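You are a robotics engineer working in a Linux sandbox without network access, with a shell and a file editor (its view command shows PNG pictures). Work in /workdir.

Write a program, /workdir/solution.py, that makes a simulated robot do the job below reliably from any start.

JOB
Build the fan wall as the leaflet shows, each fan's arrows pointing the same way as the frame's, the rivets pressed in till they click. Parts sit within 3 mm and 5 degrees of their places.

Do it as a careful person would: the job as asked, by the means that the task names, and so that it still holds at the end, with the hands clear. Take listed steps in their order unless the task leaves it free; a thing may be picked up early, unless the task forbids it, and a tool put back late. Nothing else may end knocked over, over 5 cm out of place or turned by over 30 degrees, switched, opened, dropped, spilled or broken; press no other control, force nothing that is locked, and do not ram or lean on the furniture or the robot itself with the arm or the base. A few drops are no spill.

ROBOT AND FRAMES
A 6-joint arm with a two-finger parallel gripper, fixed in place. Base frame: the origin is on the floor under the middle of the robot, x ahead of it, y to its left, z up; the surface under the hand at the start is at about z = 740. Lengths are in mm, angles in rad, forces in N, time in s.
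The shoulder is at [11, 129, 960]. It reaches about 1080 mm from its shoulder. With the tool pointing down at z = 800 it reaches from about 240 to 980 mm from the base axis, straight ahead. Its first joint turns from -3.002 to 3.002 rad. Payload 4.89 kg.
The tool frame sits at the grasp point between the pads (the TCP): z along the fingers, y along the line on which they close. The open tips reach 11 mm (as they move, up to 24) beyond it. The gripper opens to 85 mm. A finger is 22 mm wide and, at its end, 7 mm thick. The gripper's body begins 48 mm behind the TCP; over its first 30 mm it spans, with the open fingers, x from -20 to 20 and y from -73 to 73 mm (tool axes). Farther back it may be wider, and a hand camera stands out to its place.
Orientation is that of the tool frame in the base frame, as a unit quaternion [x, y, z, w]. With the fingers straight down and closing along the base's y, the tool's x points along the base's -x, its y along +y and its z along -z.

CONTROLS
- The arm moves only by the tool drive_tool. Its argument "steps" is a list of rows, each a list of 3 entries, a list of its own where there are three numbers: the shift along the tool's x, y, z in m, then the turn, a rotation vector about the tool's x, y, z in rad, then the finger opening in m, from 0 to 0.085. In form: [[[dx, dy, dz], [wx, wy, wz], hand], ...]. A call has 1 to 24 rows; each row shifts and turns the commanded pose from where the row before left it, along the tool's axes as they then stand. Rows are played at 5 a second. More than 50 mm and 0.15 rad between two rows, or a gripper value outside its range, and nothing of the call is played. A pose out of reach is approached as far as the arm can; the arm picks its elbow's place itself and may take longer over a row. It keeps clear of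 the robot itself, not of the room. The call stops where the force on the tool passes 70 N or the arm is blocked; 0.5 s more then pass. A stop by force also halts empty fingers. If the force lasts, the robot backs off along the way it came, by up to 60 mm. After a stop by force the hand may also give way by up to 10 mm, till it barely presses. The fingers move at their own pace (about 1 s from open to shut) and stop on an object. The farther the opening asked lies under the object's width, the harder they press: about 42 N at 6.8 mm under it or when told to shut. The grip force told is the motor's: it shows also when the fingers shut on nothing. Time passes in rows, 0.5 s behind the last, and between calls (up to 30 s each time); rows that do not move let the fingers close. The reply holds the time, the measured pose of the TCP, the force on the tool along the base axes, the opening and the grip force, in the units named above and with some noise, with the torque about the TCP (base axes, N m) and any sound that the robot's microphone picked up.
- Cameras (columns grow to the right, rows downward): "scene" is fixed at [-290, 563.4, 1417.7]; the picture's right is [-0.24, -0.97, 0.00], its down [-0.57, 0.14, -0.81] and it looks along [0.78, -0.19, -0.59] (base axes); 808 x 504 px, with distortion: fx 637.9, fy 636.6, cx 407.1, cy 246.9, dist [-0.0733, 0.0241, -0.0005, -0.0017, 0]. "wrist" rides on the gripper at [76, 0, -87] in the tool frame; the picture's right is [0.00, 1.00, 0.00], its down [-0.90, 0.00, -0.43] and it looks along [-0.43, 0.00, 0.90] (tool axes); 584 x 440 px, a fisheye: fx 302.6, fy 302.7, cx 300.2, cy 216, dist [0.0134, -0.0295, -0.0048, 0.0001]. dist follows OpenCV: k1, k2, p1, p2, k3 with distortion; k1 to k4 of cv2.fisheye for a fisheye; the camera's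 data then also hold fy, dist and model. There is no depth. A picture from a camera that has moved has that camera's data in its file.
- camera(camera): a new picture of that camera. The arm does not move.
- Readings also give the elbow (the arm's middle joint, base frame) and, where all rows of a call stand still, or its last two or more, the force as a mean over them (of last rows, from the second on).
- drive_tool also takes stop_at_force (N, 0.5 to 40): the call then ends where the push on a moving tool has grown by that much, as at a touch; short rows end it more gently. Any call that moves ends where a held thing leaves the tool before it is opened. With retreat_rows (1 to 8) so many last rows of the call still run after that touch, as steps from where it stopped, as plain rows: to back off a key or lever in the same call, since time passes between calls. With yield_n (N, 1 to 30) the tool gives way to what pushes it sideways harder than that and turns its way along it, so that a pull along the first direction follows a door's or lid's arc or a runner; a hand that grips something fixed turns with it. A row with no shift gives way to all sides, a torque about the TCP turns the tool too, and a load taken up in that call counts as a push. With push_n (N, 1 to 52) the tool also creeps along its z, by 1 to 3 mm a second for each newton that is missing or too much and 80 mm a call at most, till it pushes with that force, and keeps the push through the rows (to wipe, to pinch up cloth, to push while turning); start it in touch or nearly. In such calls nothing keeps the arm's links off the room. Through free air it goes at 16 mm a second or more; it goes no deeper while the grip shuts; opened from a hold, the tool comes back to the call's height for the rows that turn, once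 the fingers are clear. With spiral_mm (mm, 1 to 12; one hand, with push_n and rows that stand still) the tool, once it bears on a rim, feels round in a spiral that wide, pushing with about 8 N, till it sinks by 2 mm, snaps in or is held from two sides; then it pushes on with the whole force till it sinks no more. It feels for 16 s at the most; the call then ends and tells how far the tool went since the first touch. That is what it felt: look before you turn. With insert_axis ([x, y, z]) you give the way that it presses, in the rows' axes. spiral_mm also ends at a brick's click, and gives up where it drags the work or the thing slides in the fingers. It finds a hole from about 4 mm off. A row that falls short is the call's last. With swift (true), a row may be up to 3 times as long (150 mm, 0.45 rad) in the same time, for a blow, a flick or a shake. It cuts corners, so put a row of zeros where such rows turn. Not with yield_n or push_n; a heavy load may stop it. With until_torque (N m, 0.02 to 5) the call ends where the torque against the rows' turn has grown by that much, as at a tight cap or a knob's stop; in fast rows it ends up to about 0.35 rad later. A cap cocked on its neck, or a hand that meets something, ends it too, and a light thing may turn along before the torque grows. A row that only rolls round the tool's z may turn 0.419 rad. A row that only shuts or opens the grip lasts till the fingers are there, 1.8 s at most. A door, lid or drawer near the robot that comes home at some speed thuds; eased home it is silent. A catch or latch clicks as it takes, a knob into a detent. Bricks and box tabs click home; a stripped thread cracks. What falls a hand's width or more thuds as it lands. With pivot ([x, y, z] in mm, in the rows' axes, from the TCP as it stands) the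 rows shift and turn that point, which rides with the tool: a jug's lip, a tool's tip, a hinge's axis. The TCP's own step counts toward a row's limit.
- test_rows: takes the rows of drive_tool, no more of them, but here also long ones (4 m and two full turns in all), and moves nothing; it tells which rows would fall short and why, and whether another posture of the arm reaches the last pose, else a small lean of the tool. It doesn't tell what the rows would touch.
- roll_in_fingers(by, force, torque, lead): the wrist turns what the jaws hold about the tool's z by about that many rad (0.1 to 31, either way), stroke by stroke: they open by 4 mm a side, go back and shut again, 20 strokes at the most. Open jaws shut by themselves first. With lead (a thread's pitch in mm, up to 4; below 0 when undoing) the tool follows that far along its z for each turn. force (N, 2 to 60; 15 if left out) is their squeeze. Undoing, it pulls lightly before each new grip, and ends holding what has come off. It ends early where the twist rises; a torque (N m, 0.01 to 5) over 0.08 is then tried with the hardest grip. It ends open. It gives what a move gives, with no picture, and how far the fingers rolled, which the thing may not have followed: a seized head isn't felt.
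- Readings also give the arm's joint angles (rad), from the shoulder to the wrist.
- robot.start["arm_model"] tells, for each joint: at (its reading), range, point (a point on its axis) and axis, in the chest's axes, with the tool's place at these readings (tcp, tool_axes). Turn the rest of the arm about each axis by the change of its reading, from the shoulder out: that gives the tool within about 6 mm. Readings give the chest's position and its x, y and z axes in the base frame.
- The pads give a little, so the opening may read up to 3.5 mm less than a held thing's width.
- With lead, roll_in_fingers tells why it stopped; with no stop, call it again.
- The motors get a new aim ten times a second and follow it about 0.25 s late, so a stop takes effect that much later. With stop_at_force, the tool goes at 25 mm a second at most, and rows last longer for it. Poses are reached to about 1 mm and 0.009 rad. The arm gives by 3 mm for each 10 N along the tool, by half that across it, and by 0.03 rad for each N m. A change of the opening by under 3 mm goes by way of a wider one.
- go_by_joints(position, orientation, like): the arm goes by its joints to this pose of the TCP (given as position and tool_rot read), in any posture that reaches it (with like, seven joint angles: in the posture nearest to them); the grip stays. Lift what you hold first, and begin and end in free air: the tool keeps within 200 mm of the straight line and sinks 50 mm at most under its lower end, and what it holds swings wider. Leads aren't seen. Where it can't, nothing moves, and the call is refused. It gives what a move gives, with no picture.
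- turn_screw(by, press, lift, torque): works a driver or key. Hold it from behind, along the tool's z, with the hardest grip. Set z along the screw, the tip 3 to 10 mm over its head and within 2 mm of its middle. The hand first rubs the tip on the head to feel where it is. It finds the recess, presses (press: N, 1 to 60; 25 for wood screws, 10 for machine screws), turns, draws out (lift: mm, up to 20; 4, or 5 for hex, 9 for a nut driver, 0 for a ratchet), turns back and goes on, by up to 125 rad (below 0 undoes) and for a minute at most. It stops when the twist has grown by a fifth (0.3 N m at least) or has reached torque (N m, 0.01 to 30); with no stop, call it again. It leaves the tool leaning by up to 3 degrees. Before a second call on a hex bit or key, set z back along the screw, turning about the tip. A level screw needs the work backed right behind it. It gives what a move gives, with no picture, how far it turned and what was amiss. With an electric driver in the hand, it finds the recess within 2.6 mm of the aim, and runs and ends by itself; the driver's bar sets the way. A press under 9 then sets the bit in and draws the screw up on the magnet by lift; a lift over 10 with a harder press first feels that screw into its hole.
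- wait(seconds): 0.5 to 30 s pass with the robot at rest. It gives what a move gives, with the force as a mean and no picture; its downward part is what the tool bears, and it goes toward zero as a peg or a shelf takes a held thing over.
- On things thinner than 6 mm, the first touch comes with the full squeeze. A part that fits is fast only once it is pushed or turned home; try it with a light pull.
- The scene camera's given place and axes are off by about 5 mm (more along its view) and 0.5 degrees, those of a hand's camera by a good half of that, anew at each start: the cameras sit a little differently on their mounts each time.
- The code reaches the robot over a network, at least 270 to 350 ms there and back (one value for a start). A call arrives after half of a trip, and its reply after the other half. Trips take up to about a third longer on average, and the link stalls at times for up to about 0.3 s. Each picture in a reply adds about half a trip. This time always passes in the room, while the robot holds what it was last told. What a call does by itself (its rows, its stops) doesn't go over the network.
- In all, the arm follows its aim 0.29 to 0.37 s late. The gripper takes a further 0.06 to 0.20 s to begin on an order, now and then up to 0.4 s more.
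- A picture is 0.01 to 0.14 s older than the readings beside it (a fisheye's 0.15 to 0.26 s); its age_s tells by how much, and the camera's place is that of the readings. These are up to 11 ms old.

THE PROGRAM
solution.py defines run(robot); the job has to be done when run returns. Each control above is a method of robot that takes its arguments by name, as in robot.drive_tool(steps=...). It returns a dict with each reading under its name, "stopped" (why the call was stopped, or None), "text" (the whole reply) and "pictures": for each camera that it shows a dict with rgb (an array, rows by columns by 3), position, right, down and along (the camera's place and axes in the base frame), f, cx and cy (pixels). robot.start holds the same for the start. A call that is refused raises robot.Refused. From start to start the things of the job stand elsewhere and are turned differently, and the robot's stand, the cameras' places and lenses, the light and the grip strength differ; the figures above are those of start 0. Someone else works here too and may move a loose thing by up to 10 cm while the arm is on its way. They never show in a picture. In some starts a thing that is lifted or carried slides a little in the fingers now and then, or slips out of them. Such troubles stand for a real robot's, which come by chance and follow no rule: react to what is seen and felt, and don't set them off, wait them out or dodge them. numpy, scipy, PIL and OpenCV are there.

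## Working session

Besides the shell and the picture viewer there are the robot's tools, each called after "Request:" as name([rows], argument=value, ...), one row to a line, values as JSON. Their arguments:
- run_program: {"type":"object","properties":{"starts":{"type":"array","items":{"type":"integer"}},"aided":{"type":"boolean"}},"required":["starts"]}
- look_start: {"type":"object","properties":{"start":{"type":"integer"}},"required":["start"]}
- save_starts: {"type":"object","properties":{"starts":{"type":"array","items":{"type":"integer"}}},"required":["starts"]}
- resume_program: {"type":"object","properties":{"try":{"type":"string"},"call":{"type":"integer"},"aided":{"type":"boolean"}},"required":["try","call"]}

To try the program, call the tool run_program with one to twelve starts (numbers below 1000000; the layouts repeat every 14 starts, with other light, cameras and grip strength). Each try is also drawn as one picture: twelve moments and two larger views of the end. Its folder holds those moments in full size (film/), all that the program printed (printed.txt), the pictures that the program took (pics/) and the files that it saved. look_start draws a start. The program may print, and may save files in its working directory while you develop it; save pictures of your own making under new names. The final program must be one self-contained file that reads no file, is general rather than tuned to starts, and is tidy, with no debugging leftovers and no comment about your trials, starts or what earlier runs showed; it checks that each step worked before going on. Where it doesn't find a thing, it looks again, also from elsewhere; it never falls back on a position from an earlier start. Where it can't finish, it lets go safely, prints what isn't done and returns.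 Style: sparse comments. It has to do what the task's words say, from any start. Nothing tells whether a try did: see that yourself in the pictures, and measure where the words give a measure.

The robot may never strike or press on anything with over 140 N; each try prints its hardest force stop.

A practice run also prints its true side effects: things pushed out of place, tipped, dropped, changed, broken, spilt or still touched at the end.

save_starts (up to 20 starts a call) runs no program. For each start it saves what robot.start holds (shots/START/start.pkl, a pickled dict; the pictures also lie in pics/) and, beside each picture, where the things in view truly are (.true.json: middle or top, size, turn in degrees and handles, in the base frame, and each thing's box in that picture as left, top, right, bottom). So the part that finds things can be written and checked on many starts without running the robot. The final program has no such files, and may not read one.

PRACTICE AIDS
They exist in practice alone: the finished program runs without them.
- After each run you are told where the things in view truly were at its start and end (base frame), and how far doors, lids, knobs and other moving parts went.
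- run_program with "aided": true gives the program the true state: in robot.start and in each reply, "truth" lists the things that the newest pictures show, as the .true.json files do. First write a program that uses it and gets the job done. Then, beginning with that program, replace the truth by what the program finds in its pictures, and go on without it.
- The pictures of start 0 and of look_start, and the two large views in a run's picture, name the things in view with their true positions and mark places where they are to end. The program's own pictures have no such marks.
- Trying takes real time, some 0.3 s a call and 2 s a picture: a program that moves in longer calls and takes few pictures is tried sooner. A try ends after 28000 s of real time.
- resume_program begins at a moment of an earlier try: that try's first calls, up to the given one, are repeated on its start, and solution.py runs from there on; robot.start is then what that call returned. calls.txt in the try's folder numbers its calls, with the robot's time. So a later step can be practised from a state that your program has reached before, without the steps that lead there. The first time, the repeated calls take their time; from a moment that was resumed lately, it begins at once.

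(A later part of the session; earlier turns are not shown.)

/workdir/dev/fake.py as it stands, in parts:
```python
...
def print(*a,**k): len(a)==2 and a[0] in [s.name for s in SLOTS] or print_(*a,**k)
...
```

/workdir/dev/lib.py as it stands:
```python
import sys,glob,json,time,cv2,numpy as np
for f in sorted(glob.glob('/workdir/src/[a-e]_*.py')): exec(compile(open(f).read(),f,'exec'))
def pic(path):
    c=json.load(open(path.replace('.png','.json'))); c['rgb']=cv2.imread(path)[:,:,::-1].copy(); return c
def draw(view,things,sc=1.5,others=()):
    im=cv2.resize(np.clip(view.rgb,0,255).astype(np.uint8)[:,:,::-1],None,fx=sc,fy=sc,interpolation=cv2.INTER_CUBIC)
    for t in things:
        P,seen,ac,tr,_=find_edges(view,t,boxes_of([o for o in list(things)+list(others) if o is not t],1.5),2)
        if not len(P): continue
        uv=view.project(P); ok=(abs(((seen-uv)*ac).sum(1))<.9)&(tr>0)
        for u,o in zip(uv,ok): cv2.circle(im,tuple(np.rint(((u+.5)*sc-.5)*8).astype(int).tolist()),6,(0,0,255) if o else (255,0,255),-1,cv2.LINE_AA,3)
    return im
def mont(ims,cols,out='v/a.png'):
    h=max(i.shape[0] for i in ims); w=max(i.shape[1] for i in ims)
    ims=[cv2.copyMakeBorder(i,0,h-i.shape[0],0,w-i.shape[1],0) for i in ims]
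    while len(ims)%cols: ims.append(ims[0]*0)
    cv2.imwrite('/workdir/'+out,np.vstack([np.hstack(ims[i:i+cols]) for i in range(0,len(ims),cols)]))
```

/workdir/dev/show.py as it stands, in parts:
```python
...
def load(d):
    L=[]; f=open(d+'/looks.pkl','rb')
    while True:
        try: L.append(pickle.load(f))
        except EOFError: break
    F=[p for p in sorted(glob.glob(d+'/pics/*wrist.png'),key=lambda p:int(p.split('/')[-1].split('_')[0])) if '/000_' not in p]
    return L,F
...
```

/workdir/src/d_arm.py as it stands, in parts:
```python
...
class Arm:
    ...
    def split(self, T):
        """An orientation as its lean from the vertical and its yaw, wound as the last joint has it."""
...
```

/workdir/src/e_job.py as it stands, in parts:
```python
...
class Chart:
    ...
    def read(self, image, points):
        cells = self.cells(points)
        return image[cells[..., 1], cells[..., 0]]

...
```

```bash
cd /workdir && sed -n 420,863p src/e_job.py
```

```text
            cost += self.best_seat(final[grip], part.T @ grip.T).cost + 8 * (rating > 7)
            if cost < least:
                least, best = cost, (part, grip, None)
        wanted = {grip: grip.cost + 1.5 + min(seat.cost for seat in seats) for grip, seats in final.items()}
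        for detour, way, onward in self.detours(shape, wanted):
            spots = {}
            for cost, part, grip, _ in islice((p for p in picks if laying(shape, way, p[2]) is not None), 40):
                if cost + detour < least:
                    if part not in spots:
                        spots[part] = list(islice(self.spots(part, way, onward), 120))
                    stop = self.stopover(part, grip, way, spots[part])
                    if stop:
                        least, best = cost + detour, (part, grip, stop)
        return best

    @staticmethod
    def detours(shape, wanted):
        """Ways to lay a part down, each with the cost of going on from there and the grips to go on with."""
        ways = dict(enumerate(STOPOVERS[shape]))
        while wanted:
            further = {}
            for i, way in list(ways.items()):
                onward = [g for g in sorted(wanted, key=wanted.get) if (way @ g.T)[2, 2] < -0.6
                          and lowest(way @ g.T, hand_balls(g.width)) > 0.5]
                if onward:
                    cost = 12 + 2 * min(i, 2) + wanted[onward[0]]
                    yield cost, ways.pop(i), [g for g in onward[:12] if wanted[g] < wanted[onward[0]] + 5]
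                    for g in shape.grips:
                        if laying(shape, way, g) is not None:
                            further[g] = min(further.get(g, np.inf), cost + g.cost)
            wanted = further

    def spots(self, part, way, onward=()):
        """Free places and turns on the mat, near ones first, from which one of these grips can take the part."""
        boxes, here = self.obstacles(part), part.T[:3, 3] * (1, 1, 0) + TABLE * Z

        def room(balls):
            return min(self.room_on_mat(balls) + 5, clearance(balls, boxes), 100)

        places = [here + (x, y, 0) for x, y in product(range(-600, 601, 30), repeat=2)]
        places = [(room(np.r_[p, 0][None]), p) for p in places if 450 < norm((p - self.arm.base)[:2]) < 860]
        places = sorted((p for p in places if p[0] > 35), key=lambda p: norm(p[1] - here) - 4 * p[0])
        for (_, place), yaw in product(places[:150], deg(np.arange(0, 360, 15))):
            T = level(place, bearing(part.T[:3, 0]) + yaw)
            if room(placed(T @ way, part.shape.balls)) > 20 and (
                    not onward or any(self.rate_pick(T @ way, g, boxes, 12) < 5.5 for g in onward)):
                yield T

    def stopover(self, part, grip, way, spots):
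        """The pose in which this grip lets the part go at one of the spots, and the pose it then rests in."""
        release, boxes = laying(part.shape, way, grip), self.obstacles(part)
        start = part.T @ grip.T
        for spot in sorted(spots, key=lambda s: apart(s @ release @ grip.T, start) @ np.array([1, 60])):
            if self.rate_pick(spot @ release, grip, boxes, 12) < 7:
                return spot @ release, spot @ way
        return None


class Builder(Planner):
    def __init__(self, robot):
        super().__init__(robot)
        self.play = np.eye(4)
        self.grip = self.first_hold = self.source = self.stop = self.mishap = None

    def pick(self, part, grip):
        """Takes the part, unless closer looks call for a new plan."""
        arm = self.arm
        planned, views = part.T, []
        self.misses.append((part.T[:3, 3], grip))
        for height in (45, 0):
            T = arm.within_reach(shifted(part.T @ grip.T @ pose(-32 * Z), height * Z))
            if views:
                arm.go(T)
            else:
                if grip.opening < arm.opening:
                    self.rise()
                    arm.fingers(grip.opening)
                self.travel(T)
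                arm.fingers(grip.opening)
            views.append(self.look())
            if not self.confirm(part, views[-1:]) or not self.confirm(part, views, (2, 2)):
                self.lose(part, 'is not where it was')
            distance, angle = apart(planned, part.T)
            if distance > 8 or angle > 0.15:
                self.misses.pop()
                return
        T = part.T @ grip.T
        arm.settle(T @ pose(-32 * Z if part.shape is not RIVET else -16 * Z), within=0.6 if grip.opening > 80 else 1)
        arm.trouble = part.T[:3, 3]
        if not arm.feel((T - arm.T)[:3, 3] - 2 * T[:3, 2], 7):
            self.lose(part, 'could not be reached')
        arm.settle(T, within=0.7)
        arm.fingers(0)
        log('  grasp', arm.width, grip.width)  #dbg
        low, high = (-3.5, 1.5) if grip.exact else (-6, 6)
        if not low < arm.width - grip.width < high:
            arm.fingers(grip.opening)
            self.lose(part, 'is not in the fingers')
        self.misses.pop()
        self.held, self.grip, self.width, self.source = part, grip, arm.width, (arm.T, part.T)
        self.hold = self.first_hold = squared(inv(arm.T) @ part.T, inv(grip.T))
        if not arm.feel(20 * Z, 25):
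            self.let_go(grip.opening)
            raise Upset(f'the {part.shape.name} is stuck')
        self.check_grip()

    def lose(self, part, why):
        self.things.remove(part)
        self.arm.trouble = part.T[:3, 3]
        raise Upset(f'the {part.shape.name} {why}')

    def measure_hold(self, view):
        """Sees how the part sits in the fingers; tells whether it was seen.

        The picture tells small changes poorly, so the hold is taken to have changed only on good evidence.
        """
        self.check_grip()
        part, axes, others, tip = self.held, view.tool[:3, :3], self.others(), finger_tip(self.width)
        view, cant = copy(view), 0.05 if part.shape is RIVET else 0.004
        view.hand = view.hand[:-len(part.boxes())]

        def attempt(hold, turns):
            trial = part.moved(view.tool @ hold)
            fit([view], trial, (2, 0.3, 2, cant, 0.06 if turns else 0.003, cant), others, axes, (7, 5, 3, 2, 2))
            return trial

        def is_pinched(trial):
            x, _, z, r = placed(inv(view.tool) @ trial.T, part.shape.balls).T
            return ((abs(x) < 11 + r) & (z - r < tip - 1)).any()

        best = attempt(self.hold, False)
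        slides = [pose((x, 0, z)) @ self.first_hold for x in (0, *both(4, 8, 12)) for z in range(-4, 29, 4)]
        turns = [turned(pose((0, 0, z)) @ self.first_hold, Y * a, Z * (tip - depth))
                 for a in (0, *both(*np.arange(0.08, 0.7, 0.08))) for z in (0, 4, 10) for depth in (3, 16)]
        for holds, free, margin in ((slides, False, 0.12), (turns, True, 0.25 if part.shape is RIVET else 0.18)):
            trials = [attempt(hold, free) for hold in holds if best.share < 0.75]
            trials = [t for t in trials if t.share > max(0.6, best.share + margin) and is_pinched(t)
                      and t.support > max(best.support, 12 * free)]
            best = max(trials, key=lambda t: t.support - 0.15 * apart(t.T, part.T)[0], default=best)
        hold = inv(view.tool) @ best.T
        log('  hold', tell(best), 'shift', (hold - self.hold)[:3, 3], round(1000 * rotvec(hold[:3, :3] @ self.hold[:3, :3].T)[1]))  #dbg
        shift, turn = apart(hold, self.hold)
        if best.share > 0.45:
            sure = turn > 0.03 or part.shape is RIVET
            self.hold = hold if sure else shifted(self.hold, ramp(shift, 0.5, 2.5) * (hold - self.hold)[:3, 3])
        return best.share > 0.45

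    def let_go(self, opening):
        arm = self.arm
        self.held.T = arm.T @ self.hold
        self.held = self.stop = None
        arm.fingers(min(opening, 85))
        arm.go(arm.aim @ pose(-20 * Z), step=20)

    def lower(self, T, result):
        """Lowers the held part from 45 mm over this pose of the tool till it touches, and lets go."""
        arm, part = self.arm, self.held
        arm.settle(shifted(T, 45 * Z), within=1.0)
        self.check_grip()
        if arm.sink(T[2, 3] + 10, 4):
            arm.sink(T[2, 3] - 12, 4, 2)
        arm.go(shifted(arm.aim, 0.8 * Z))
        self.let_go(self.grip.opening)
        part.T = result

    def set_down(self, release, result):
        arm, part = self.arm, self.held
        self.travel(arm.within_reach(shifted(release, 45 * Z) @ inv(self.hold)))
        T = release @ inv(self.hold)
        if self.grip.exact or part.shape is not RIVET:
            self.measure_hold(self.look())
        if apart(T, release @ inv(self.hold))[1] < 0.5:
            T = release @ inv(self.hold)
        self.lower(T, result)
        part.askew = False

    def put_back(self):
        """Sets the held part down on a free place, or else where it came from."""
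        part, grip = self.held, Grip(inv(self.hold), self.grip.width, self.grip.opening, exact=self.grip.exact)
        for way in STOPOVERS[part.shape]:
            if laying(part.shape, way, grip) is not None:
                stop = self.stopover(part, grip, way, list(islice(self.spots(part, way), 120)))
                if stop:
                    self.grip = grip
                    return self.set_down(*stop)
        tool, result = self.source
        tool = shifted(tool, Z * max(0, lowest(result, part.shape.balls) - lowest(tool @ self.hold, part.shape.balls)))
        self.travel(self.arm.within_reach(shifted(tool, 45 * Z)))
        self.lower(tool, result)

    def beside(self, T):
        """A pose to one side of the frame, where the held part shows against the mat."""
        relief, boxes = self.relief(), self.obstacles()
        poses = [shifted(T, side + 8 * Z) for side in both(85 * self.frame.T[:3, 1])]

        def cost(P):
            tight = (self.gap(P, self.riding(), boxes) or 0) < 20
            return relief.harm((P @ self.hold)[:3, 3], 40) + 1200 * tight + 0.6 * norm(P[:3, 3] - self.arm.base)

        return min(poses, key=cost)

    def seat_for(self, slot):
        seats = self.seats(slot, inv(self.hold), self.width, self.obstacles())
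        if not seats:
            raise Stuck(f'{slot.name} is out of reach')
        return self.best_seat(seats, self.arm.aim)

    def line_up(self, slot):
        """Brings the held part to its place and measures both."""
        over = shifted(self.frame.T @ self.seat_for(slot).T, Z * (slot.entry + 24)) @ inv(self.hold)
        self.travel(self.arm.within_reach(self.beside(over) if slot.shape is GUARD else over))
        view = self.look()
        if not self.measure_hold(view) and slot.shape is FAN:
            raise Stuck('the fan sits unclearly in the fingers')
        if slot.shape is not RIVET:
            self.track_frame([view])
        elif self.offset(self.rail(), [view]) is None:
            self.find_holes(slot)

    def peck(self, slot, home, clear, short):
        """Lowers the held part from this far over its place till it stops; gives how far it still has to go."""
        arm, force, start = self.arm, ENTRY_FORCE[slot.shape], shifted(home, clear * Z)
        far = apart(arm.T, start)[0] > 14
        if far:
            self.travel(arm.within_reach(shifted(start, 19 * Z)))
        if not far or arm.feel((start - arm.T)[:3, 3], force):
            arm.settle(start, apply(self.hold, slot.tip))
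            self.check_grip()
            if arm.sink(home[2, 3] + max(0, slot.entry - 8), force, 1.5):
                arm.sink(home[2, 3] + (short or (0 if slot.shape is RIVET else -5)), 10)
        self.check_grip()
        return (arm.T - home)[2, 3]

    def insert(self, slot):
        """Feels for the opening, and lets the part go once it is well inside."""
        arm, part = self.arm, self.held
        for pecks in (PECKS[:3], PECKS[:9], PECKS):
            self.line_up(slot)
            seat = self.seat_for(slot)
            place, clear = self.frame.T @ self.play @ seat.T, slot.entry + 5
            home = place @ inv(self.hold)
            across = unit(home[:3, 1] * (1, 1, 0))
            doubt = max(0, apply(home @ self.first_hold, slot.tip)[2] - apply(place, slot.tip)[2])
            enough = slot.entry - 16 - doubt if slot.entry > 50 else slot.entry / 2
            for x, y in pecks:
                left = self.peck(slot, shifted(home, x * np.cross(across, Z) + y * across), clear, seat.short)
                log('  entry', (x, y), 'left %.1f' % left, 'short', seat.short, 'doubt %.1f' % doubt)  #dbg
                if left < enough:
                    arm.go(shifted(arm.aim, Z * bool(arm.stopped)))
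                    self.let_go(self.width + slot.release)
                    part.slot, part.askew, part.T = slot, False, place
                    return
                clear = max(clear, left + 4)
                arm.feel(Z * (clear + 3 - left), 30)
                if left > slot.entry + 3 and pecks is not PECKS:
                    break
        raise Stuck(f'{slot.name} does not go in')

    def rail(self):
        return next(t for t in self.things if t.shape is RAIL and t.slot)

    def offset(self, part, views, height=0.0):
        """How far above its place a fitted part is seen, starting from this height; None if it isn't seen there."""
        trial = part.moved(shifted(part.T, height * Z))
        fit(views, trial, (1.2, 1.2, 2.5, 0.008, 0.008, 0.008), self.others(part))
        log('  offset', height, tell(trial), trial.support, 'off', (trial.T - part.T)[:3, 3])  #dbg
        off = (trial.T - part.T)[:3, 3]
        return off[2] if trial.share > 0.62 and norm(off[:2]) < 2.8 else None

    def side_views(self, part):
        centre = part.T[:3, 3] * (1, 1, 0) + (TABLE + 85) * Z
        return [v for slant in ((-90, 42, 0), (-90, 12, 30), (-90, 12, -30)) for v in self.peek(centre, 240, *slant)]

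    def make_sure(self, part):
        """Checks that a fitted part is home, and pushes it there if it isn't."""
        arm = self.arm
        if part.shape is RIVET:
            part.T = shifted(part.T, Z * (PRESSED - part.T[2, 3]))
            if self.push(part) and arm.snapped:
                return
        else:
            arm.go(arm.within_reach(shifted(arm.aim, 45 * Z)))
            height = self.offset(part, [self.look()])
            if height is not None and height < 2:
                return
        for _ in range(3):
            views = self.side_views(part)
            self.track_frame(views)
            heights = (self.offset(part, views, h) for h in range(0, part.slot.entry + 1, 4))
            height = next((h for h in heights if h is not None), None)
            if height is None:
                break
            if height < 2 and (arm.snapped or part.shape is not RIVET):
                return
            if self.push(part, height) and part.shape is RIVET:
                return
        self.things.remove(part)
        arm.trouble = part.T[:3, 3]
        raise Upset(f'{part.slot.name} is not in its place')

    def find_holes(self, slot):
        """Sees from above where the rail's holes are, as the rail has some play on its pins."""
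        rail = self.rail()
        views = self.peek(apply(self.frame.T, slot.T[:3, 3]), 190, -90)
        self.track_frame(views)
        trial = rail.moved(rail.T)
        fit(views, trial, (0.6, 0.6, 0.05, 0.0005, 0.0005, 0.004), self.others(rail), windows=(3, 2, 2))
        log('  holes', tell(trial), 'off', apply(inv(rail.T), trial.T[:3, 3]))  #dbg
        if trial.share > 0.6:
            rail.T = trial.T
        seat = min((rail.slot.T @ twin for twin in RAIL.twins), key=lambda s: apart(self.frame.T @ s, rail.T)[1])
        self.play = inv(self.frame.T) @ rail.T @ inv(seat)

    def push(self, part, height=8.0):
        """Presses a part home with the shut fingers; tells whether they were stopped at the right height."""
        arm = self.arm
        top = part.T[:3, 3] * (1, 1, 0) + Z * apply(part.T, part.shape.corners)[:, 2].max()
        out, along = bearing(top - arm.base), bearing(self.frame.T[:3, 0])
        boxes, options = self.obstacles(part), []
        for yaw, tilt in product(along + np.arange(4) * pi / 2, deg([0, 8, 16])):
            R = rot(toward(out - pi / 2) * tilt) @ down(yaw)
            T = pose(top - finger_tip(0) * R[:, 2], R)
            cost = self.rate([T, shifted(T, (height + 17) * Z)], [0], boxes, 1)
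            options.append((cost + 15 * tilt + 0.3 * apart(T, arm.aim)[1], T))
        cost, T = min(options, key=lambda o: o[0])
        if cost == np.inf:
            return False
        self.travel(shifted(T, (height + 17) * Z))
        arm.fingers(0)
        arm.settle(shifted(T, (height + 4) * Z), within=0.8)
        for force in (8, 16, 30) if part.shape is RIVET else (8, 16):
            arm.feel(Z * ((T - arm.T)[2, 3] - 7), force, 2.5)
            left = (arm.T - T)[2, 3]
            log('  press', force, 'left %.1f' % left, arm.snapped)  #dbg
            if left < 2 and (arm.snapped or part.shape is not RIVET):
                break
        arm.go(shifted(arm.aim, 25 * Z))
        return -3.5 < left < 2

    def has_fallen_in(self, slot):
        """Tells whether a loose part has dropped into this place, or nearly, and takes it as fitted if so."""
        for part, twin in product(self.loose(slot.shape), slot.shape.twins):
            seat = self.frame.T @ slot.T @ twin
            if norm((part.T - seat)[:2, 3]) < 4 and abs((part.T - seat)[2, 3]) < 12 and apart(part.T, seat)[1] < 0.2:
                part.slot, part.askew, part.T = slot, False, seat
                return True
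        return False

    def fetch(self, slot):
        """Gets a part into the hand in a grip that suits its place, or a step nearer to that."""
        if not self.loose(slot.shape):
            self.hunt(slot.shape, self.middle if self.mishap is None else self.mishap)
        if self.has_fallen_in(slot):
            return
        if slot.shape is RIVET:
            self.find_holes(slot)
        choice = self.plan(slot, 1.0) or self.plan(slot, -2.0)
        if choice is None:
            self.arm.trouble = next((t.T[:3, 3] for t in self.loose(slot.shape)), None)
            raise Stuck(f'no {slot.shape.name} can be taken')
        part, grip, self.stop = choice
        log('  plan', tell(part), 'w', round(grip.width), 'cost %.1f' % grip.cost, 'z', (part.T @ grip.T)[:3, 2], self.stop and self.stop[0][:3, 3])  #dbg
        self.pick(part, grip)

    def recover(self, upset):
        """Gets the hand free and the picture of the table right again."""
        arm = self.arm
        if self.held and not self.holds():
            self.things.remove(self.held)
            self.held = None
        if self.held and isinstance(upset, Stuck):
            self.put_back()
        elif not self.held and arm.trouble is not None:
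            self.mishap = arm.trouble
            arm.go(arm.within_reach(arm.aim @ pose(-30 * Z)))
            self.rise()
            arm.fingers(85)
            self.look_around(self.mishap)
        elif not self.held:
            self.rise()

    def fill(self, slot):
        """Tries until the slot is filled or there is no hope; tells which."""
        upset, stuck = None, 0
        for _ in range(40):
            try:
                if upset:
                    self.recover(upset)
                log('==', slot.name)  #dbg
                upset = self.arm.trouble = None
                part = next((t for t in self.things if t.slot is slot), self.held)
                if part is None:
                    self.fetch(slot)
                elif part.slot:
                    self.make_sure(part)
                    return True
                elif self.stop:
                    self.set_down(*self.stop)
                else:
                    self.arm.snapped = False
                    self.insert(slot)
            except Upset as error:
                upset, stuck = error, stuck + isinstance(error, Stuck)
                log('!!', upset)  #dbg
                print(slot.name, str(upset)[:40])  #dbg
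                if stuck > 3:
                    break
        return False

    def build(self, left):
        """Fills the slots in their order, striking each off the list, up to the first that can't be."""
        try:
            found = self.survey()
        except Upset:
            self.rise()
            found = self.survey()
        while found and left and self.fill(left[0]):
            left.pop(0)

    def withdraw(self):
        """Lets go of what is held, on a free place or else right below, and raises the hand."""
        arm = self.arm
        with suppress(Upset):
            if self.held and self.holds():
                self.put_back()
        with suppress(Upset):
            if self.held and self.holds():
                arm.sink(TABLE, 4)
                self.let_go(self.grip.opening)
        self.held = None
        with suppress(Upset):
            self.rise()


def run(robot):
    builder, left = Builder(robot), list(SLOTS)
    try:
        builder.build(left)
    except Exception as error:
        print('Gave up:', error)
        import traceback; traceback.print_exc()  #dbg
    builder.withdraw()
    if left:
        print('Not done:', ', '.join(slot.name for slot in left))
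```

Request:
save_starts(starts=[108,110,111,112,113,114,115,116,117,118,119,120,121,122,123,124,125,126,127,128])

```text
shots/108: start.pkl, pics/000_scene.true.json, pics/000_wrist.true.json
shots/110: start.pkl, pics/000_scene.true.json, pics/000_wrist.true.json
shots/111: start.pkl, pics/000_scene.true.json, pics/000_wrist.true.json
shots/112: start.pkl, pics/000_scene.true.json, pics/000_wrist.true.json
shots/113: start.pkl, pics/000_scene.true.json, pics/000_wrist.true.json
shots/114: start.pkl, pics/000_scene.true.json, pics/000_wrist.true.json
shots/115: start.pkl, pics/000_scene.true.json, pics/000_wrist.true.json
shots/116: start.pkl, pics/000_scene.true.json, pics/000_wrist.true.json
shots/117: start.pkl, pics/000_scene.true.json, pics/000_wrist.true.json
shots/118: start.pkl, pics/000_scene.true.json, pics/000_wrist.true.json
shots/119: start.pkl, pics/000_scene.true.json, pics/000_wrist.true.json
shots/120: start.pkl, pics/000_scene.true.json, pics/000_wrist.true.json
shots/121: start.pkl, pics/000_scene.true.json, pics/000_wrist.true.json
shots/122: start.pkl, pics/000_scene.true.json, pics/000_wrist.true.json
shots/123: start.pkl, pics/000_scene.true.json, pics/000_wrist.true.json
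shots/124: start.pkl, pics/000_scene.true.json, pics/000_wrist.true.json
shots/125: start.pkl, pics/000_scene.true.json, pics/000_wrist.true.json
shots/126: start.pkl, pics/000_scene.true.json, pics/000_wrist.true.json
shots/127: start.pkl, pics/000_scene.true.json, pics/000_wrist.true.json
shots/128: start.pkl, pics/000_scene.true.json, pics/000_wrist.true.json
```

```bash
cd /workdir && cat > dev/starts.py <<'E'
import pickle, glob, numpy as np, os
from scipy.spatial.transform import Rotation
rows=[]
for p in glob.glob('shots/*/start.pkl'):
    n=int(p.split('/')[1]); s=pickle.load(open(p,'rb'))
    base=np.add(s['chest position'], s['arm_model']['point'][0])
    d=np.array(s['position'])-base
    rows.append((n%14,n,np.round(s['position']),np.round(s['tool_rot'],2),np.round(base),round(np.hypot(*d[:2])),round(np.degrees(np.arctan2(d[1],d[0]))), np.round(s['joint angles'],2)))
for r in sorted(rows,key=lambda r:r[:2]): print(*r)
E
python dev/starts.py; cat dev/fake.py
```

```text
0 0 [ 503.  313. 1054.] [0. 1. 0. 0.] [ 60.   0. 960.] 542 35 [0.37 0.1  0.   1.69 1.79 1.57 0.37]
0 112 [ 160.  490. 1042.] [0. 1. 0. 0.] [ 60.   0. 960.] 500 79 [1.1  0.01 0.   1.82 1.83 1.57 1.1 ]
0 126 [ 571.  106. 1105.] [0. 1. 0. 0.] [ 60.  -0. 960.] 522 12 [-0.06  0.03  0.    1.63  1.67  1.57 -0.06]
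1 1 [ 287.  563. 1027.] [-0.  1.  0.  0.] [ 60.   0. 960.] 607 68 [0.96 0.27 0.   1.56 1.83 1.57 0.96]
1 113 [ 220.  414. 1075.] [0. 1. 0. 0.] [ 60.   0. 960.] 444 69 [ 0.9  -0.15  0.    1.88  1.73  1.57  0.9 ]
1 127 [ 531.  258. 1087.] [0. 1. 0. 0.] [ 60.   0. 960.] 537 29 [0.25 0.08 0.   1.64 1.71 1.57 0.25]
2 2 [ 296.  508. 1009.] [-0.  1.  0.  0.] [ 60.   0. 960.] 560 65 [0.89 0.17 0.   1.73 1.9  1.57 0.89]
2 114 [ 175.  411. 1061.] [0. 1. 0. 0.] [ 60.   0. 960.] 427 74 [ 0.98 -0.19  0.    1.95  1.76  1.57  0.98]
2 128 [ 186.  509. 1059.] [0. 1. 0. 0.] [ 60.   0. 960.] 525 76 [1.07 0.06 0.   1.73 1.78 1.57 1.07]
3 3 [ 565.  236. 1114.] [0. 1. 0. 0.] [ 60.   0. 960.] 557 25 [0.19 0.12 0.   1.52 1.64 1.57 0.19]
3 115 [ 181.  592. 1009.] [0. 1. 0. 0.] [ 60.   0. 960.] 604 78 [1.15 0.28 0.   1.6  1.88 1.57 1.15]
4 4 [ 278.  434. 1064.] [0. 1. 0. 0.] [ 60.  -0. 960.] 486 63 [ 0.83 -0.04  0.    1.81  1.77  1.57  0.83]
4 102 [  85.  434. 1062.] [0. 1. 0. 0.] [ 60.  -0. 960.] 435 87 [ 1.2  -0.17  0.    1.93  1.76  1.57  1.2 ]
4 116 [ 367.  314. 1102.] [0. 1. 0. 0.] [ 60.   0. 960.] 439 46 [ 0.49 -0.17  0.    1.83  1.66  1.57  0.49]
5 5 [ 529.  227. 1087.] [0. 1. 0. 0.] [ 60.  -0. 960.] 521 26 [0.19 0.04 0.   1.68 1.71 1.57 0.19]
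5 117 [ 291.  395. 1110.] [0. 1. 0. 0.] [ 60.  -0. 960.] 458 60 [ 0.74 -0.13  0.    1.77  1.65  1.57  0.74]
6 6 [ 337.  286. 1115.] [0. 1. 0. 0.] [ 60.   0. 960.] 398 46 [ 0.46 -0.28  0.    1.88  1.6   1.57  0.46]
6 118 [ 457.  208. 1029.] [0. 1. 0. 0.] [ 60.   0. 960.] 448 28 [ 0.18 -0.11  0.    1.97  1.86  1.57  0.18]
7 7 [ 324.  312. 1060.] [0. 1. 0. 0.] [ 60.   0. 960.] 409 50 [ 0.53 -0.23  0.    1.99  1.75  1.57  0.53]
7 119 [ 507.  377. 1073.] [0. 1. 0. 0.] [ 60.   0. 960.] 585 40 [0.47 0.19 0.   1.53 1.73 1.57 0.47]
8 8 [ 568.  153. 1007.] [0. 1. 0. 0.] [ 60.   0. 960.] 530 17 [0.04 0.1  0.   1.81 1.92 1.57 0.04]
8 120 [ 539.  153. 1021.] [-0.  1.  0.  0.] [ 60.   0. 960.] 503 18 [0.04 0.03 0.   1.86 1.88 1.57 0.04]
9 9 [ 482.  280. 1082.] [-0.  1.  0.  0.] [ 60.   0. 960.] 506 34 [0.32 0.   0.   1.73 1.73 1.57 0.32]
9 121 [ 515.  351. 1007.] [-0.  1.  0.  0.] [ 60.   0. 960.] 575 38 [0.42 0.21 0.   1.69 1.9  1.57 0.42]
10 10 [ 558.   49. 1056.] [0. 1. 0. 0.] [ 60.   0. 960.] 501 6 [-0.17  0.    0.    1.79  1.79  1.57 -0.17]
10 108 [ 578.  168. 1008.] [0. 1. 0. 0.] [ 60.  -0. 960.] 544 18 [0.07 0.14 0.   1.77 1.91 1.57 0.07]
10 122 [ 240.  423. 1072.] [0. 1. 0. 0.] [ 60.   0. 960.] 460 67 [ 0.87 -0.11  0.    1.86  1.75  1.57  0.87]
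11 11 [ 116.  450. 1056.] [0. 1. 0. 0.] [ 60.  -0. 960.] 453 83 [ 1.15 -0.12  0.    1.91  1.79  1.57  1.15]
11 123 [ 560.   29. 1023.] [0. 1. 0. 0.] [ 60.  -0. 960.] 501 3 [-0.21  0.02  0.    1.86  1.88  1.57 -0.21]
12 12 [ 163.  466. 1029.] [0. 1. 0. 0.] [ 60.   0. 960.] 477 78 [ 1.07 -0.04  0.    1.91  1.86  1.57  1.07]
12 110 [ 173.  472. 1018.] [0. 1. 0. 0.] [ 60.   0. 960.] 485 77 [ 1.06 -0.01  0.    1.91  1.89  1.57  1.06]
12 124 [  92.  423. 1063.] [0. 1. 0. 0.] [ 60.   0. 960.] 424 86 [ 1.18 -0.2   0.    1.95  1.76  1.57  1.18]
13 13 [  21.  549. 1026.] [0. 1. 0. 0.] [ 60.   0. 960.] 550 94 [1.4  0.14 0.   1.72 1.86 1.57 1.4 ]
13 111 [ 614.   59. 1104.] [0. 1. 0. 0.] [ 60.   0. 960.] 557 6 [-0.14  0.12  0.    1.54  1.66  1.57 -0.14]
13 125 [ 463.  191. 1114.] [0. 1. 0. 0.] [ 60.   0. 960.] 446 25 [ 0.14 -0.16  0.    1.79  1.63  1.57  0.14]
exec(open('/workdir/dev/lib.py').read())
import pickle
LOG=[]
print_=print
def print(*a,**k): len(a)==2 and a[0] in [s.name for s in SLOTS] or print_(*a,**k)
def log(*a): LOG.append(' '.join(str(np.round(x,1).tolist() if isinstance(x,np.ndarray) else x) for x in a))
def note(r): pass
def seen(*a): pass
def tell(t): return '%s %s'%(t.shape.name,t.T[:3,3].round())
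def layout(i):
    T=[]
    fs=[json.load(open(f)) for f in glob.glob('shots/%d/pics/*.true.json'%i)]
    for d in glob.glob('runs/009_start%d/log.json'%(i+14)): fs.append(json.load(open(d)))
    for J in fs:
        for t in (J['things'] if isinstance(J,dict) else J):
            if not any(u['name']==t['name'] and norm(np.subtract(u['centre'],t['centre']))<12 for u in T): T.append(t)
    R={'fan frame':FRAME_STANDS,'bay fan':FAN_STANDS,'finger guard':GUARD_STANDS,'top rail':RAIL_LIES,'push rivet':RIVET_LIES,'guard rack':RACK_STANDS,'rivet holder':HOLDER_STANDS,'leaflet':LEAFLET_STANDS}
    out=[]
    for t in T:
        if t['name'] not in R: continue
        r=R[t['name']]; y=deg(t['yaw']); p=np.array(t['centre'][:2]+[740.])
        if r is RIVET_LIES: y+=pi/2; p-=9.25*toward(y)
        out.append(Thing(r.shape,level(p,y)@r.T))
    return out
class Fake:
    Refused=ValueError
    def __init__(s,i):
        s.start=pickle.load(open('shots/%d/start.pkl'%i,'rb')); s.T=pose(s.start['position'],Rotation.from_quat(s.start['tool_rot']).as_matrix()); s.rows=0; s.b=None
    def drive_tool(s,steps,**k):
        for d,w,h in steps:
            assert norm(d)<=.05 and norm(w)<=.15,(d,w)
            s.T=s.T@pose(np.array(d)*1000,rot(w)); s.rows+=1
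            if not s.b.arm.posture(s.T): log('!! UNREACHABLE',s.T[:3,3])
        return dict(position=s.T[:3,3].copy(),tool_rot=Rotation.from_matrix(s.T[:3,:3]).as_quat(),width=h*1000 or s.b.w,stopped=None,ft_force=[0,0,0],torque=[0,0,0],text='heard: snap')
class B(Builder):
    w=0
    def look(s): return None
    def track_frame(s,*a): pass
    def confirm(s,*a): return True
    def measure_hold(s,*a): return True
    def offset(s,*a): return 0.0
    def push(s,*a): super().push(*a); return True
    def inspect(s,p): return True
    def room_on_mat(s,p):
        f=s.frame.T; rail=s.rail0; n=f[:3,1]*np.sign(f[:3,1]@(f[:3,3]-s.arm.base))
        return min(100,((p[:,:3]-rail)@n).min()+40)
    def find_holes(s,slot): assert s.peek(apply(s.frame.T, slot.T[:3, 3]), 190, -90)
    def pick(s,part,grip): s.w=grip.width; super().pick(part,grip)
    def set_down(s,*a):
        f=s.arm.sink; s.arm.sink=lambda h,force,step=4: f(h+6,force)
        super().set_down(*a); s.arm.sink=f
    def recount(s,*a): raise SystemError('no plan')
    def views_of(s,*a): return [1]
    def survey(s):
        s.arm.fingers(85); s.ahead=bearing(s.frame.T[:3,3]-s.arm.base); s.middle=(s.arm.base+720*toward(s.ahead))*(1,1,0)+TABLE*Z
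        g=Plan([],s.middle,700,5,[]).grid; s.chart=Chart(g); f=s.frame.T; n=f[:3,1]*np.sign(f[:3,1]@(f[:3,3]-s.arm.base)); s.inland=np.maximum(0,(g-s.rail0)@n+90).astype(np.float32)
        s.sweep(); c=s.frame.T[:3,3]+50*Z
        n=[len(s.peek(c,270,y)) for y in (120,30,-60,-150)]+[len(s.peek(c,280,-90,35))]
        if min(n)==0: log('!! cal',n)
        return True
def go(i,things=None):
    r=Fake(i); b=r.b=B(r); b.things=things or layout(i); b.frame=next(t for t in b.things if t.shape is FRAME); b.rail0=next(t for t in b.things if t.shape is RAIL).T[:3,3]
    go.b=b; LOG.clear(); t0=time.time()
    try: left=list(SLOTS); b.build(left); left=[s.name for s in left]
    except SystemError as e: left=[l for l in LOG if l.startswith('==')][-1]+' no plan; loose %s'%[tell(t) for t in b.things if not t.slot and t.shape in (FAN,GUARD,RIVET)]
    print(i,'left',left[:1] if isinstance(left,list) else left[:75],'rows',r.rows,'%.0fs'%(time.time()-t0),'stops',sum(l.startswith('  plan') and not l.endswith('None') for l in LOG),'short',[l.split()[3] for l in LOG if l.startswith('  travel') and 'short 0.0' not in l],[l for l in LOG if '!!' in l][:3])
if __name__=='__main__':
    for i in map(int,sys.argv[1].split(',')):
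        T=layout(i)
        if 'tumble' in sys.argv:
            rng=np.random.default_rng(i); seen_=set()
            for t in T:
                R=[r for r in RESTS[8:] if r.shape is t.shape]
                if R and (t.shape not in seen_):
                    seen_.add(t.shape); r=R[rng.integers(len(R))]; w=rng.integers(len(r.ways))
                    for k in range(300):
                        p=t.T[:3,3]*(1,1,0)+740*Z+np.r_[rng.normal(0,k/2+1,2),0]*(t.shape is not RAIL)
                        u=Thing(r.shape,level(p,rng.uniform(0,7) if t.shape is not RAIL else bearing(t.T[:3,0]))@r.ways[w])
                        if clearance(placed(u.T,u.shape.balls),pack(boxes_of([o for o in T if o is not t])))>8 and 500<norm(p[:2])<880: t.T=u.T; print('  ',t.shape.name,RESTS.index(r),w,end=''); break
        go(i,T)
        if len(sys.argv)>2: print('\n'.join(l for l in LOG if l.split()[0] in sys.argv[2:]))
```

```bash
cd /workdir && ls runs | tail -12; d=$(ls -d runs/022_start102); ls $d; cat $d/calls.txt | head; cat $d/printed.txt | head -20; cat src/f_dbg.py; python - <<'E'
import glob
for f in glob.glob('/workdir/runs/022_start102/*.txt'):
    print(f); print(open(f).read()[:2500])
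E
```

```text
021_start5057
021_start6058
021_start7059
021_start8060
022_start102
022_start103
022_start104
022_start105
022_start106
022_start107
022_start109
022_start2054
calls.txt
film
film.png
log.txt
pics
printed.txt
solution.py
1 0.2 s camera
2 2.0 s drive_tool
3 2.4 s camera
4 3.9 s drive_tool
Gave up: the arm fell short
Traceback (most recent call last):
  File "solution.py", line 1812, in build
    found = self.survey()
  File "solution.py", line 1193, in survey
    views += self.sweep(bearings)
             ~~~~~~~~~~^^^^^^^^^^
  File "solution.py", line 1180, in sweep
    self.travel(pose(eye - R @ Mount.nominal[:3, 3], R))
    ~~~~~~~~~~~^^^^^^^^^^^^^^^^^^^^^^^^^^^^^^^^^^^^^^^^^
  File "solution.py", line 1110, in travel
    arm.go(*best[:-1])
    ~~~~~~^^^^^^^^^^^^
  File "solution.py", line 948, in go
    self.play(path)
    ~~~~~~~~~^^^^^^
  File "solution.py", line 935, in play
    raise Upset(self.stopped or 'the arm fell short')
<run_path>.Upset: the arm fell short



DBG = dict(truth=[], call=0, file=None)  #dbg
def log(*a):  #dbg
    DBG['file'] = DBG['file'] or open('log.txt', 'w')  #dbg
    print(*[np.round(x, 1).tolist() if isinstance(x, np.ndarray) else x for x in a], file=DBG['file'], flush=True)  #dbg
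def note(reply):  #dbg
    extra = [l for l in reply['text'].split('\n') if l.split(':')[0] not in ('time_s', 'mean force', 'position', 'tool_rot', 'ft_force', 'torque', 'width', 'grip_force', 'joint angles', 'elbow', 'chest position', 'chest axes', "joints allow a turn about the tool's z of") and 'as was asked' not in l]  #dbg
    DBG['time'] = reply['time_s']  #dbg
    if extra and reply['time_s'] > 0: log('   >>', str(extra)[:400])  #dbg
def seen(bench, view):  #dbg
    import pickle  #dbg
    log('  look', bench.pictures, 't', DBG['time'], 'w', bench.arm.width); DBG['bias'] = bench.arm.bias  #dbg
    with open('looks.pkl', 'ab') as f: pickle.dump(dict(n=bench.pictures, fix=bench.mount.fix, w=bench.arm.width, held=bench.held and bench.things.index(bench.held), truth=DBG['truth'], things=[(t.shape.name, t.T, t.slot and t.slot.name, t.askew) for t in bench.things]), f)  #dbg
def tell(t):  #dbg
    names = {'frame': 'fan frame', 'fan': 'bay fan', 'guard': 'finger guard', 'top rail': 'top rail', 'rivet': 'push rivet', 'rack': 'guard rack', 'holder': 'rivet holder', 'leaflet': 'leaflet'}  #dbg
    p = apply(t.T, (0, 0, {'rivet': -9.25, 'guard': 8.5, 'top rail': 18, 'frame': 47, 'rack': 9.5, 'holder': 13}.get(t.shape.name, 0)))  #dbg
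    s = '%s(%s%.0f) q%.2f %s' % (t.shape.name, 'askew ' * t.askew, np.degrees(np.arccos(np.clip(t.T[2, 2], -1, 1))), t.share, np.round(p, 1).tolist())  #dbg
    c = [u for u in DBG['truth'] if u['name'] == names[t.shape.name]]  #dbg
    if c:  #dbg
        u = min(c, key=lambda u: norm(p - u['centre']))  #dbg
        s += ' truth%s tilt %s' % (np.round(u['centre'] - p + DBG['bias'], 1).tolist(), u['tilt'])  #dbg
    return s  #dbg
_run = run  #dbg
def run(robot):  #dbg
    class Tap:  #dbg
        def __getattr__(self, name): return getattr(robot, name)  #dbg
        def camera(self, **k):  #dbg
            r = robot.camera(**k); DBG['truth'] = r.get('truth', []); return r  #dbg
    _run(Tap())  #dbg
/workdir/runs/022_start102/log.txt
  travel 0 short 0.0 to [791.6, -81.4, 1144.2]
   >> ["out of reach, approached as far as the arm can: row 3 (row 3: the arm would meet the robot's body; short by 19.0 mm and 0.035 rad)"]
    22  at [171.2, 371.6, 1072.0] err [-620.3, 453.0, -72.3] [178.9, 189.8, 1353.0] F [-0.6, -0.2, 0.2] M [1.0, 0.0, 5.0] w 85.2
  travel 0 short 0.0 to [171.2, 371.6, 1072.0]
  travel 0 short 0.0 to [791.6, -81.4, 1144.2]
   >> ["out of reach, approached as far as the arm can: row 1 (row 1: the arm would meet the robot's body; short by 41.0 mm and 0.07 rad)"]
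    20  at [171.0, 371.7, 1071.9] err [-620.6, 453.1, -72.3] [175.8, 189.8, 1352.9] F [-0.5, 0.2, 0.3] M [-1.0, 0.0, 1.0] w 85.2
  travel 0 short 0.0 to [171.0, 371.7, 1071.9]

/workdir/runs/022_start102/calls.txt
1 0.2 s camera
2 2.0 s drive_tool
3 2.4 s camera
4 3.9 s drive_tool

/workdir/runs/022_start102/printed.txt
Gave up: the arm fell short
Traceback (most recent call last):
  File "solution.py", line 1812, in build
    found = self.survey()
  File "solution.py", line 1193, in survey
    views += self.sweep(bearings)
             ~~~~~~~~~~^^^^^^^^^^
  File "solution.py", line 1180, in sweep
    self.travel(pose(eye - R @ Mount.nominal[:3, 3], R))
    ~~~~~~~~~~~^^^^^^^^^^^^^^^^^^^^^^^^^^^^^^^^^^^^^^^^^
  File "solution.py", line 1110, in travel
    arm.go(*best[:-1])
    ~~~~~~^^^^^^^^^^^^
  File "solution.py", line 948, in go
    self.play(path)
    ~~~~~~~~~^^^^^^
  File "solution.py", line 935, in play
    raise Upset(self.stopped or 'the arm fell short')
<run_path>.Upset: the arm fell short

During handling of the above exception, another exception occurred:

Traceback (most recent call last):
  File "solution.py", line 1837, in run
    builder.build(left)
    ~~~~~~~~~~~~~^^^^^^
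  File "solution.py", line 1815, in build
    found = self.survey()
  File "solution.py", line 1193, in survey
    views += self.sweep(bearings)
             ~~~~~~~~~~^^^^^^^^^^
  File "solution.py", line 1180, in sweep
    self.travel(pose(eye - R @ Mount.nominal[:3, 3], R))
    ~~~~~~~~~~~^^^^^^^^^^^^^^^^^^^^^^^^^^^^^^^^^^^^^^^^^
  File "solution.py", line 1110, in travel
    arm.go(*best[:-1])
    ~~~~~~^^^^^^^^^^^^
  File "solution.py", line 948, in go
    self.play(path)
    ~~~~~~~~~^^^^^^
  File "solution.py", line 935, in play
    raise Upset(self.stopped or 'the arm fell short')
<run_path>.Upset: the arm fell short
Not done: fan 1, fan 2, fan 3, guard 1, guard 2, guard 3, the top rail, rivet 1, rivet 2, rivet 3, rivet 4
```

```bash
cd /workdir && grep -l "robot's body" runs/*/log.txt 2>/dev/null | head -20; grep -h "meet the robot" runs/*/*.txt | cut -c1-220 | sort | uniq -c | head -20; grep -n "near_mat" src/c_vision.py
```

```text
runs/022_start102/log.txt
      1    >> ["out of reach, approached as far as the arm can: row 1 (row 1: the arm would meet the robot's body; short by 41.0 mm and 0.07 rad)"]
      1    >> ["out of reach, approached as far as the arm can: row 3 (row 3: the arm would meet the robot's body; short by 19.0 mm and 0.035 rad)"]
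130:    near_mat = cv2.distanceTransform((~mat).astype(np.uint8), cv2.DIST_L2, 3) * rest.cell < max(span, 110)
132:    cells = np.flatnonzero((~mat | (rest is GUARD_FLAT)) & near_mat & in_reach)
```

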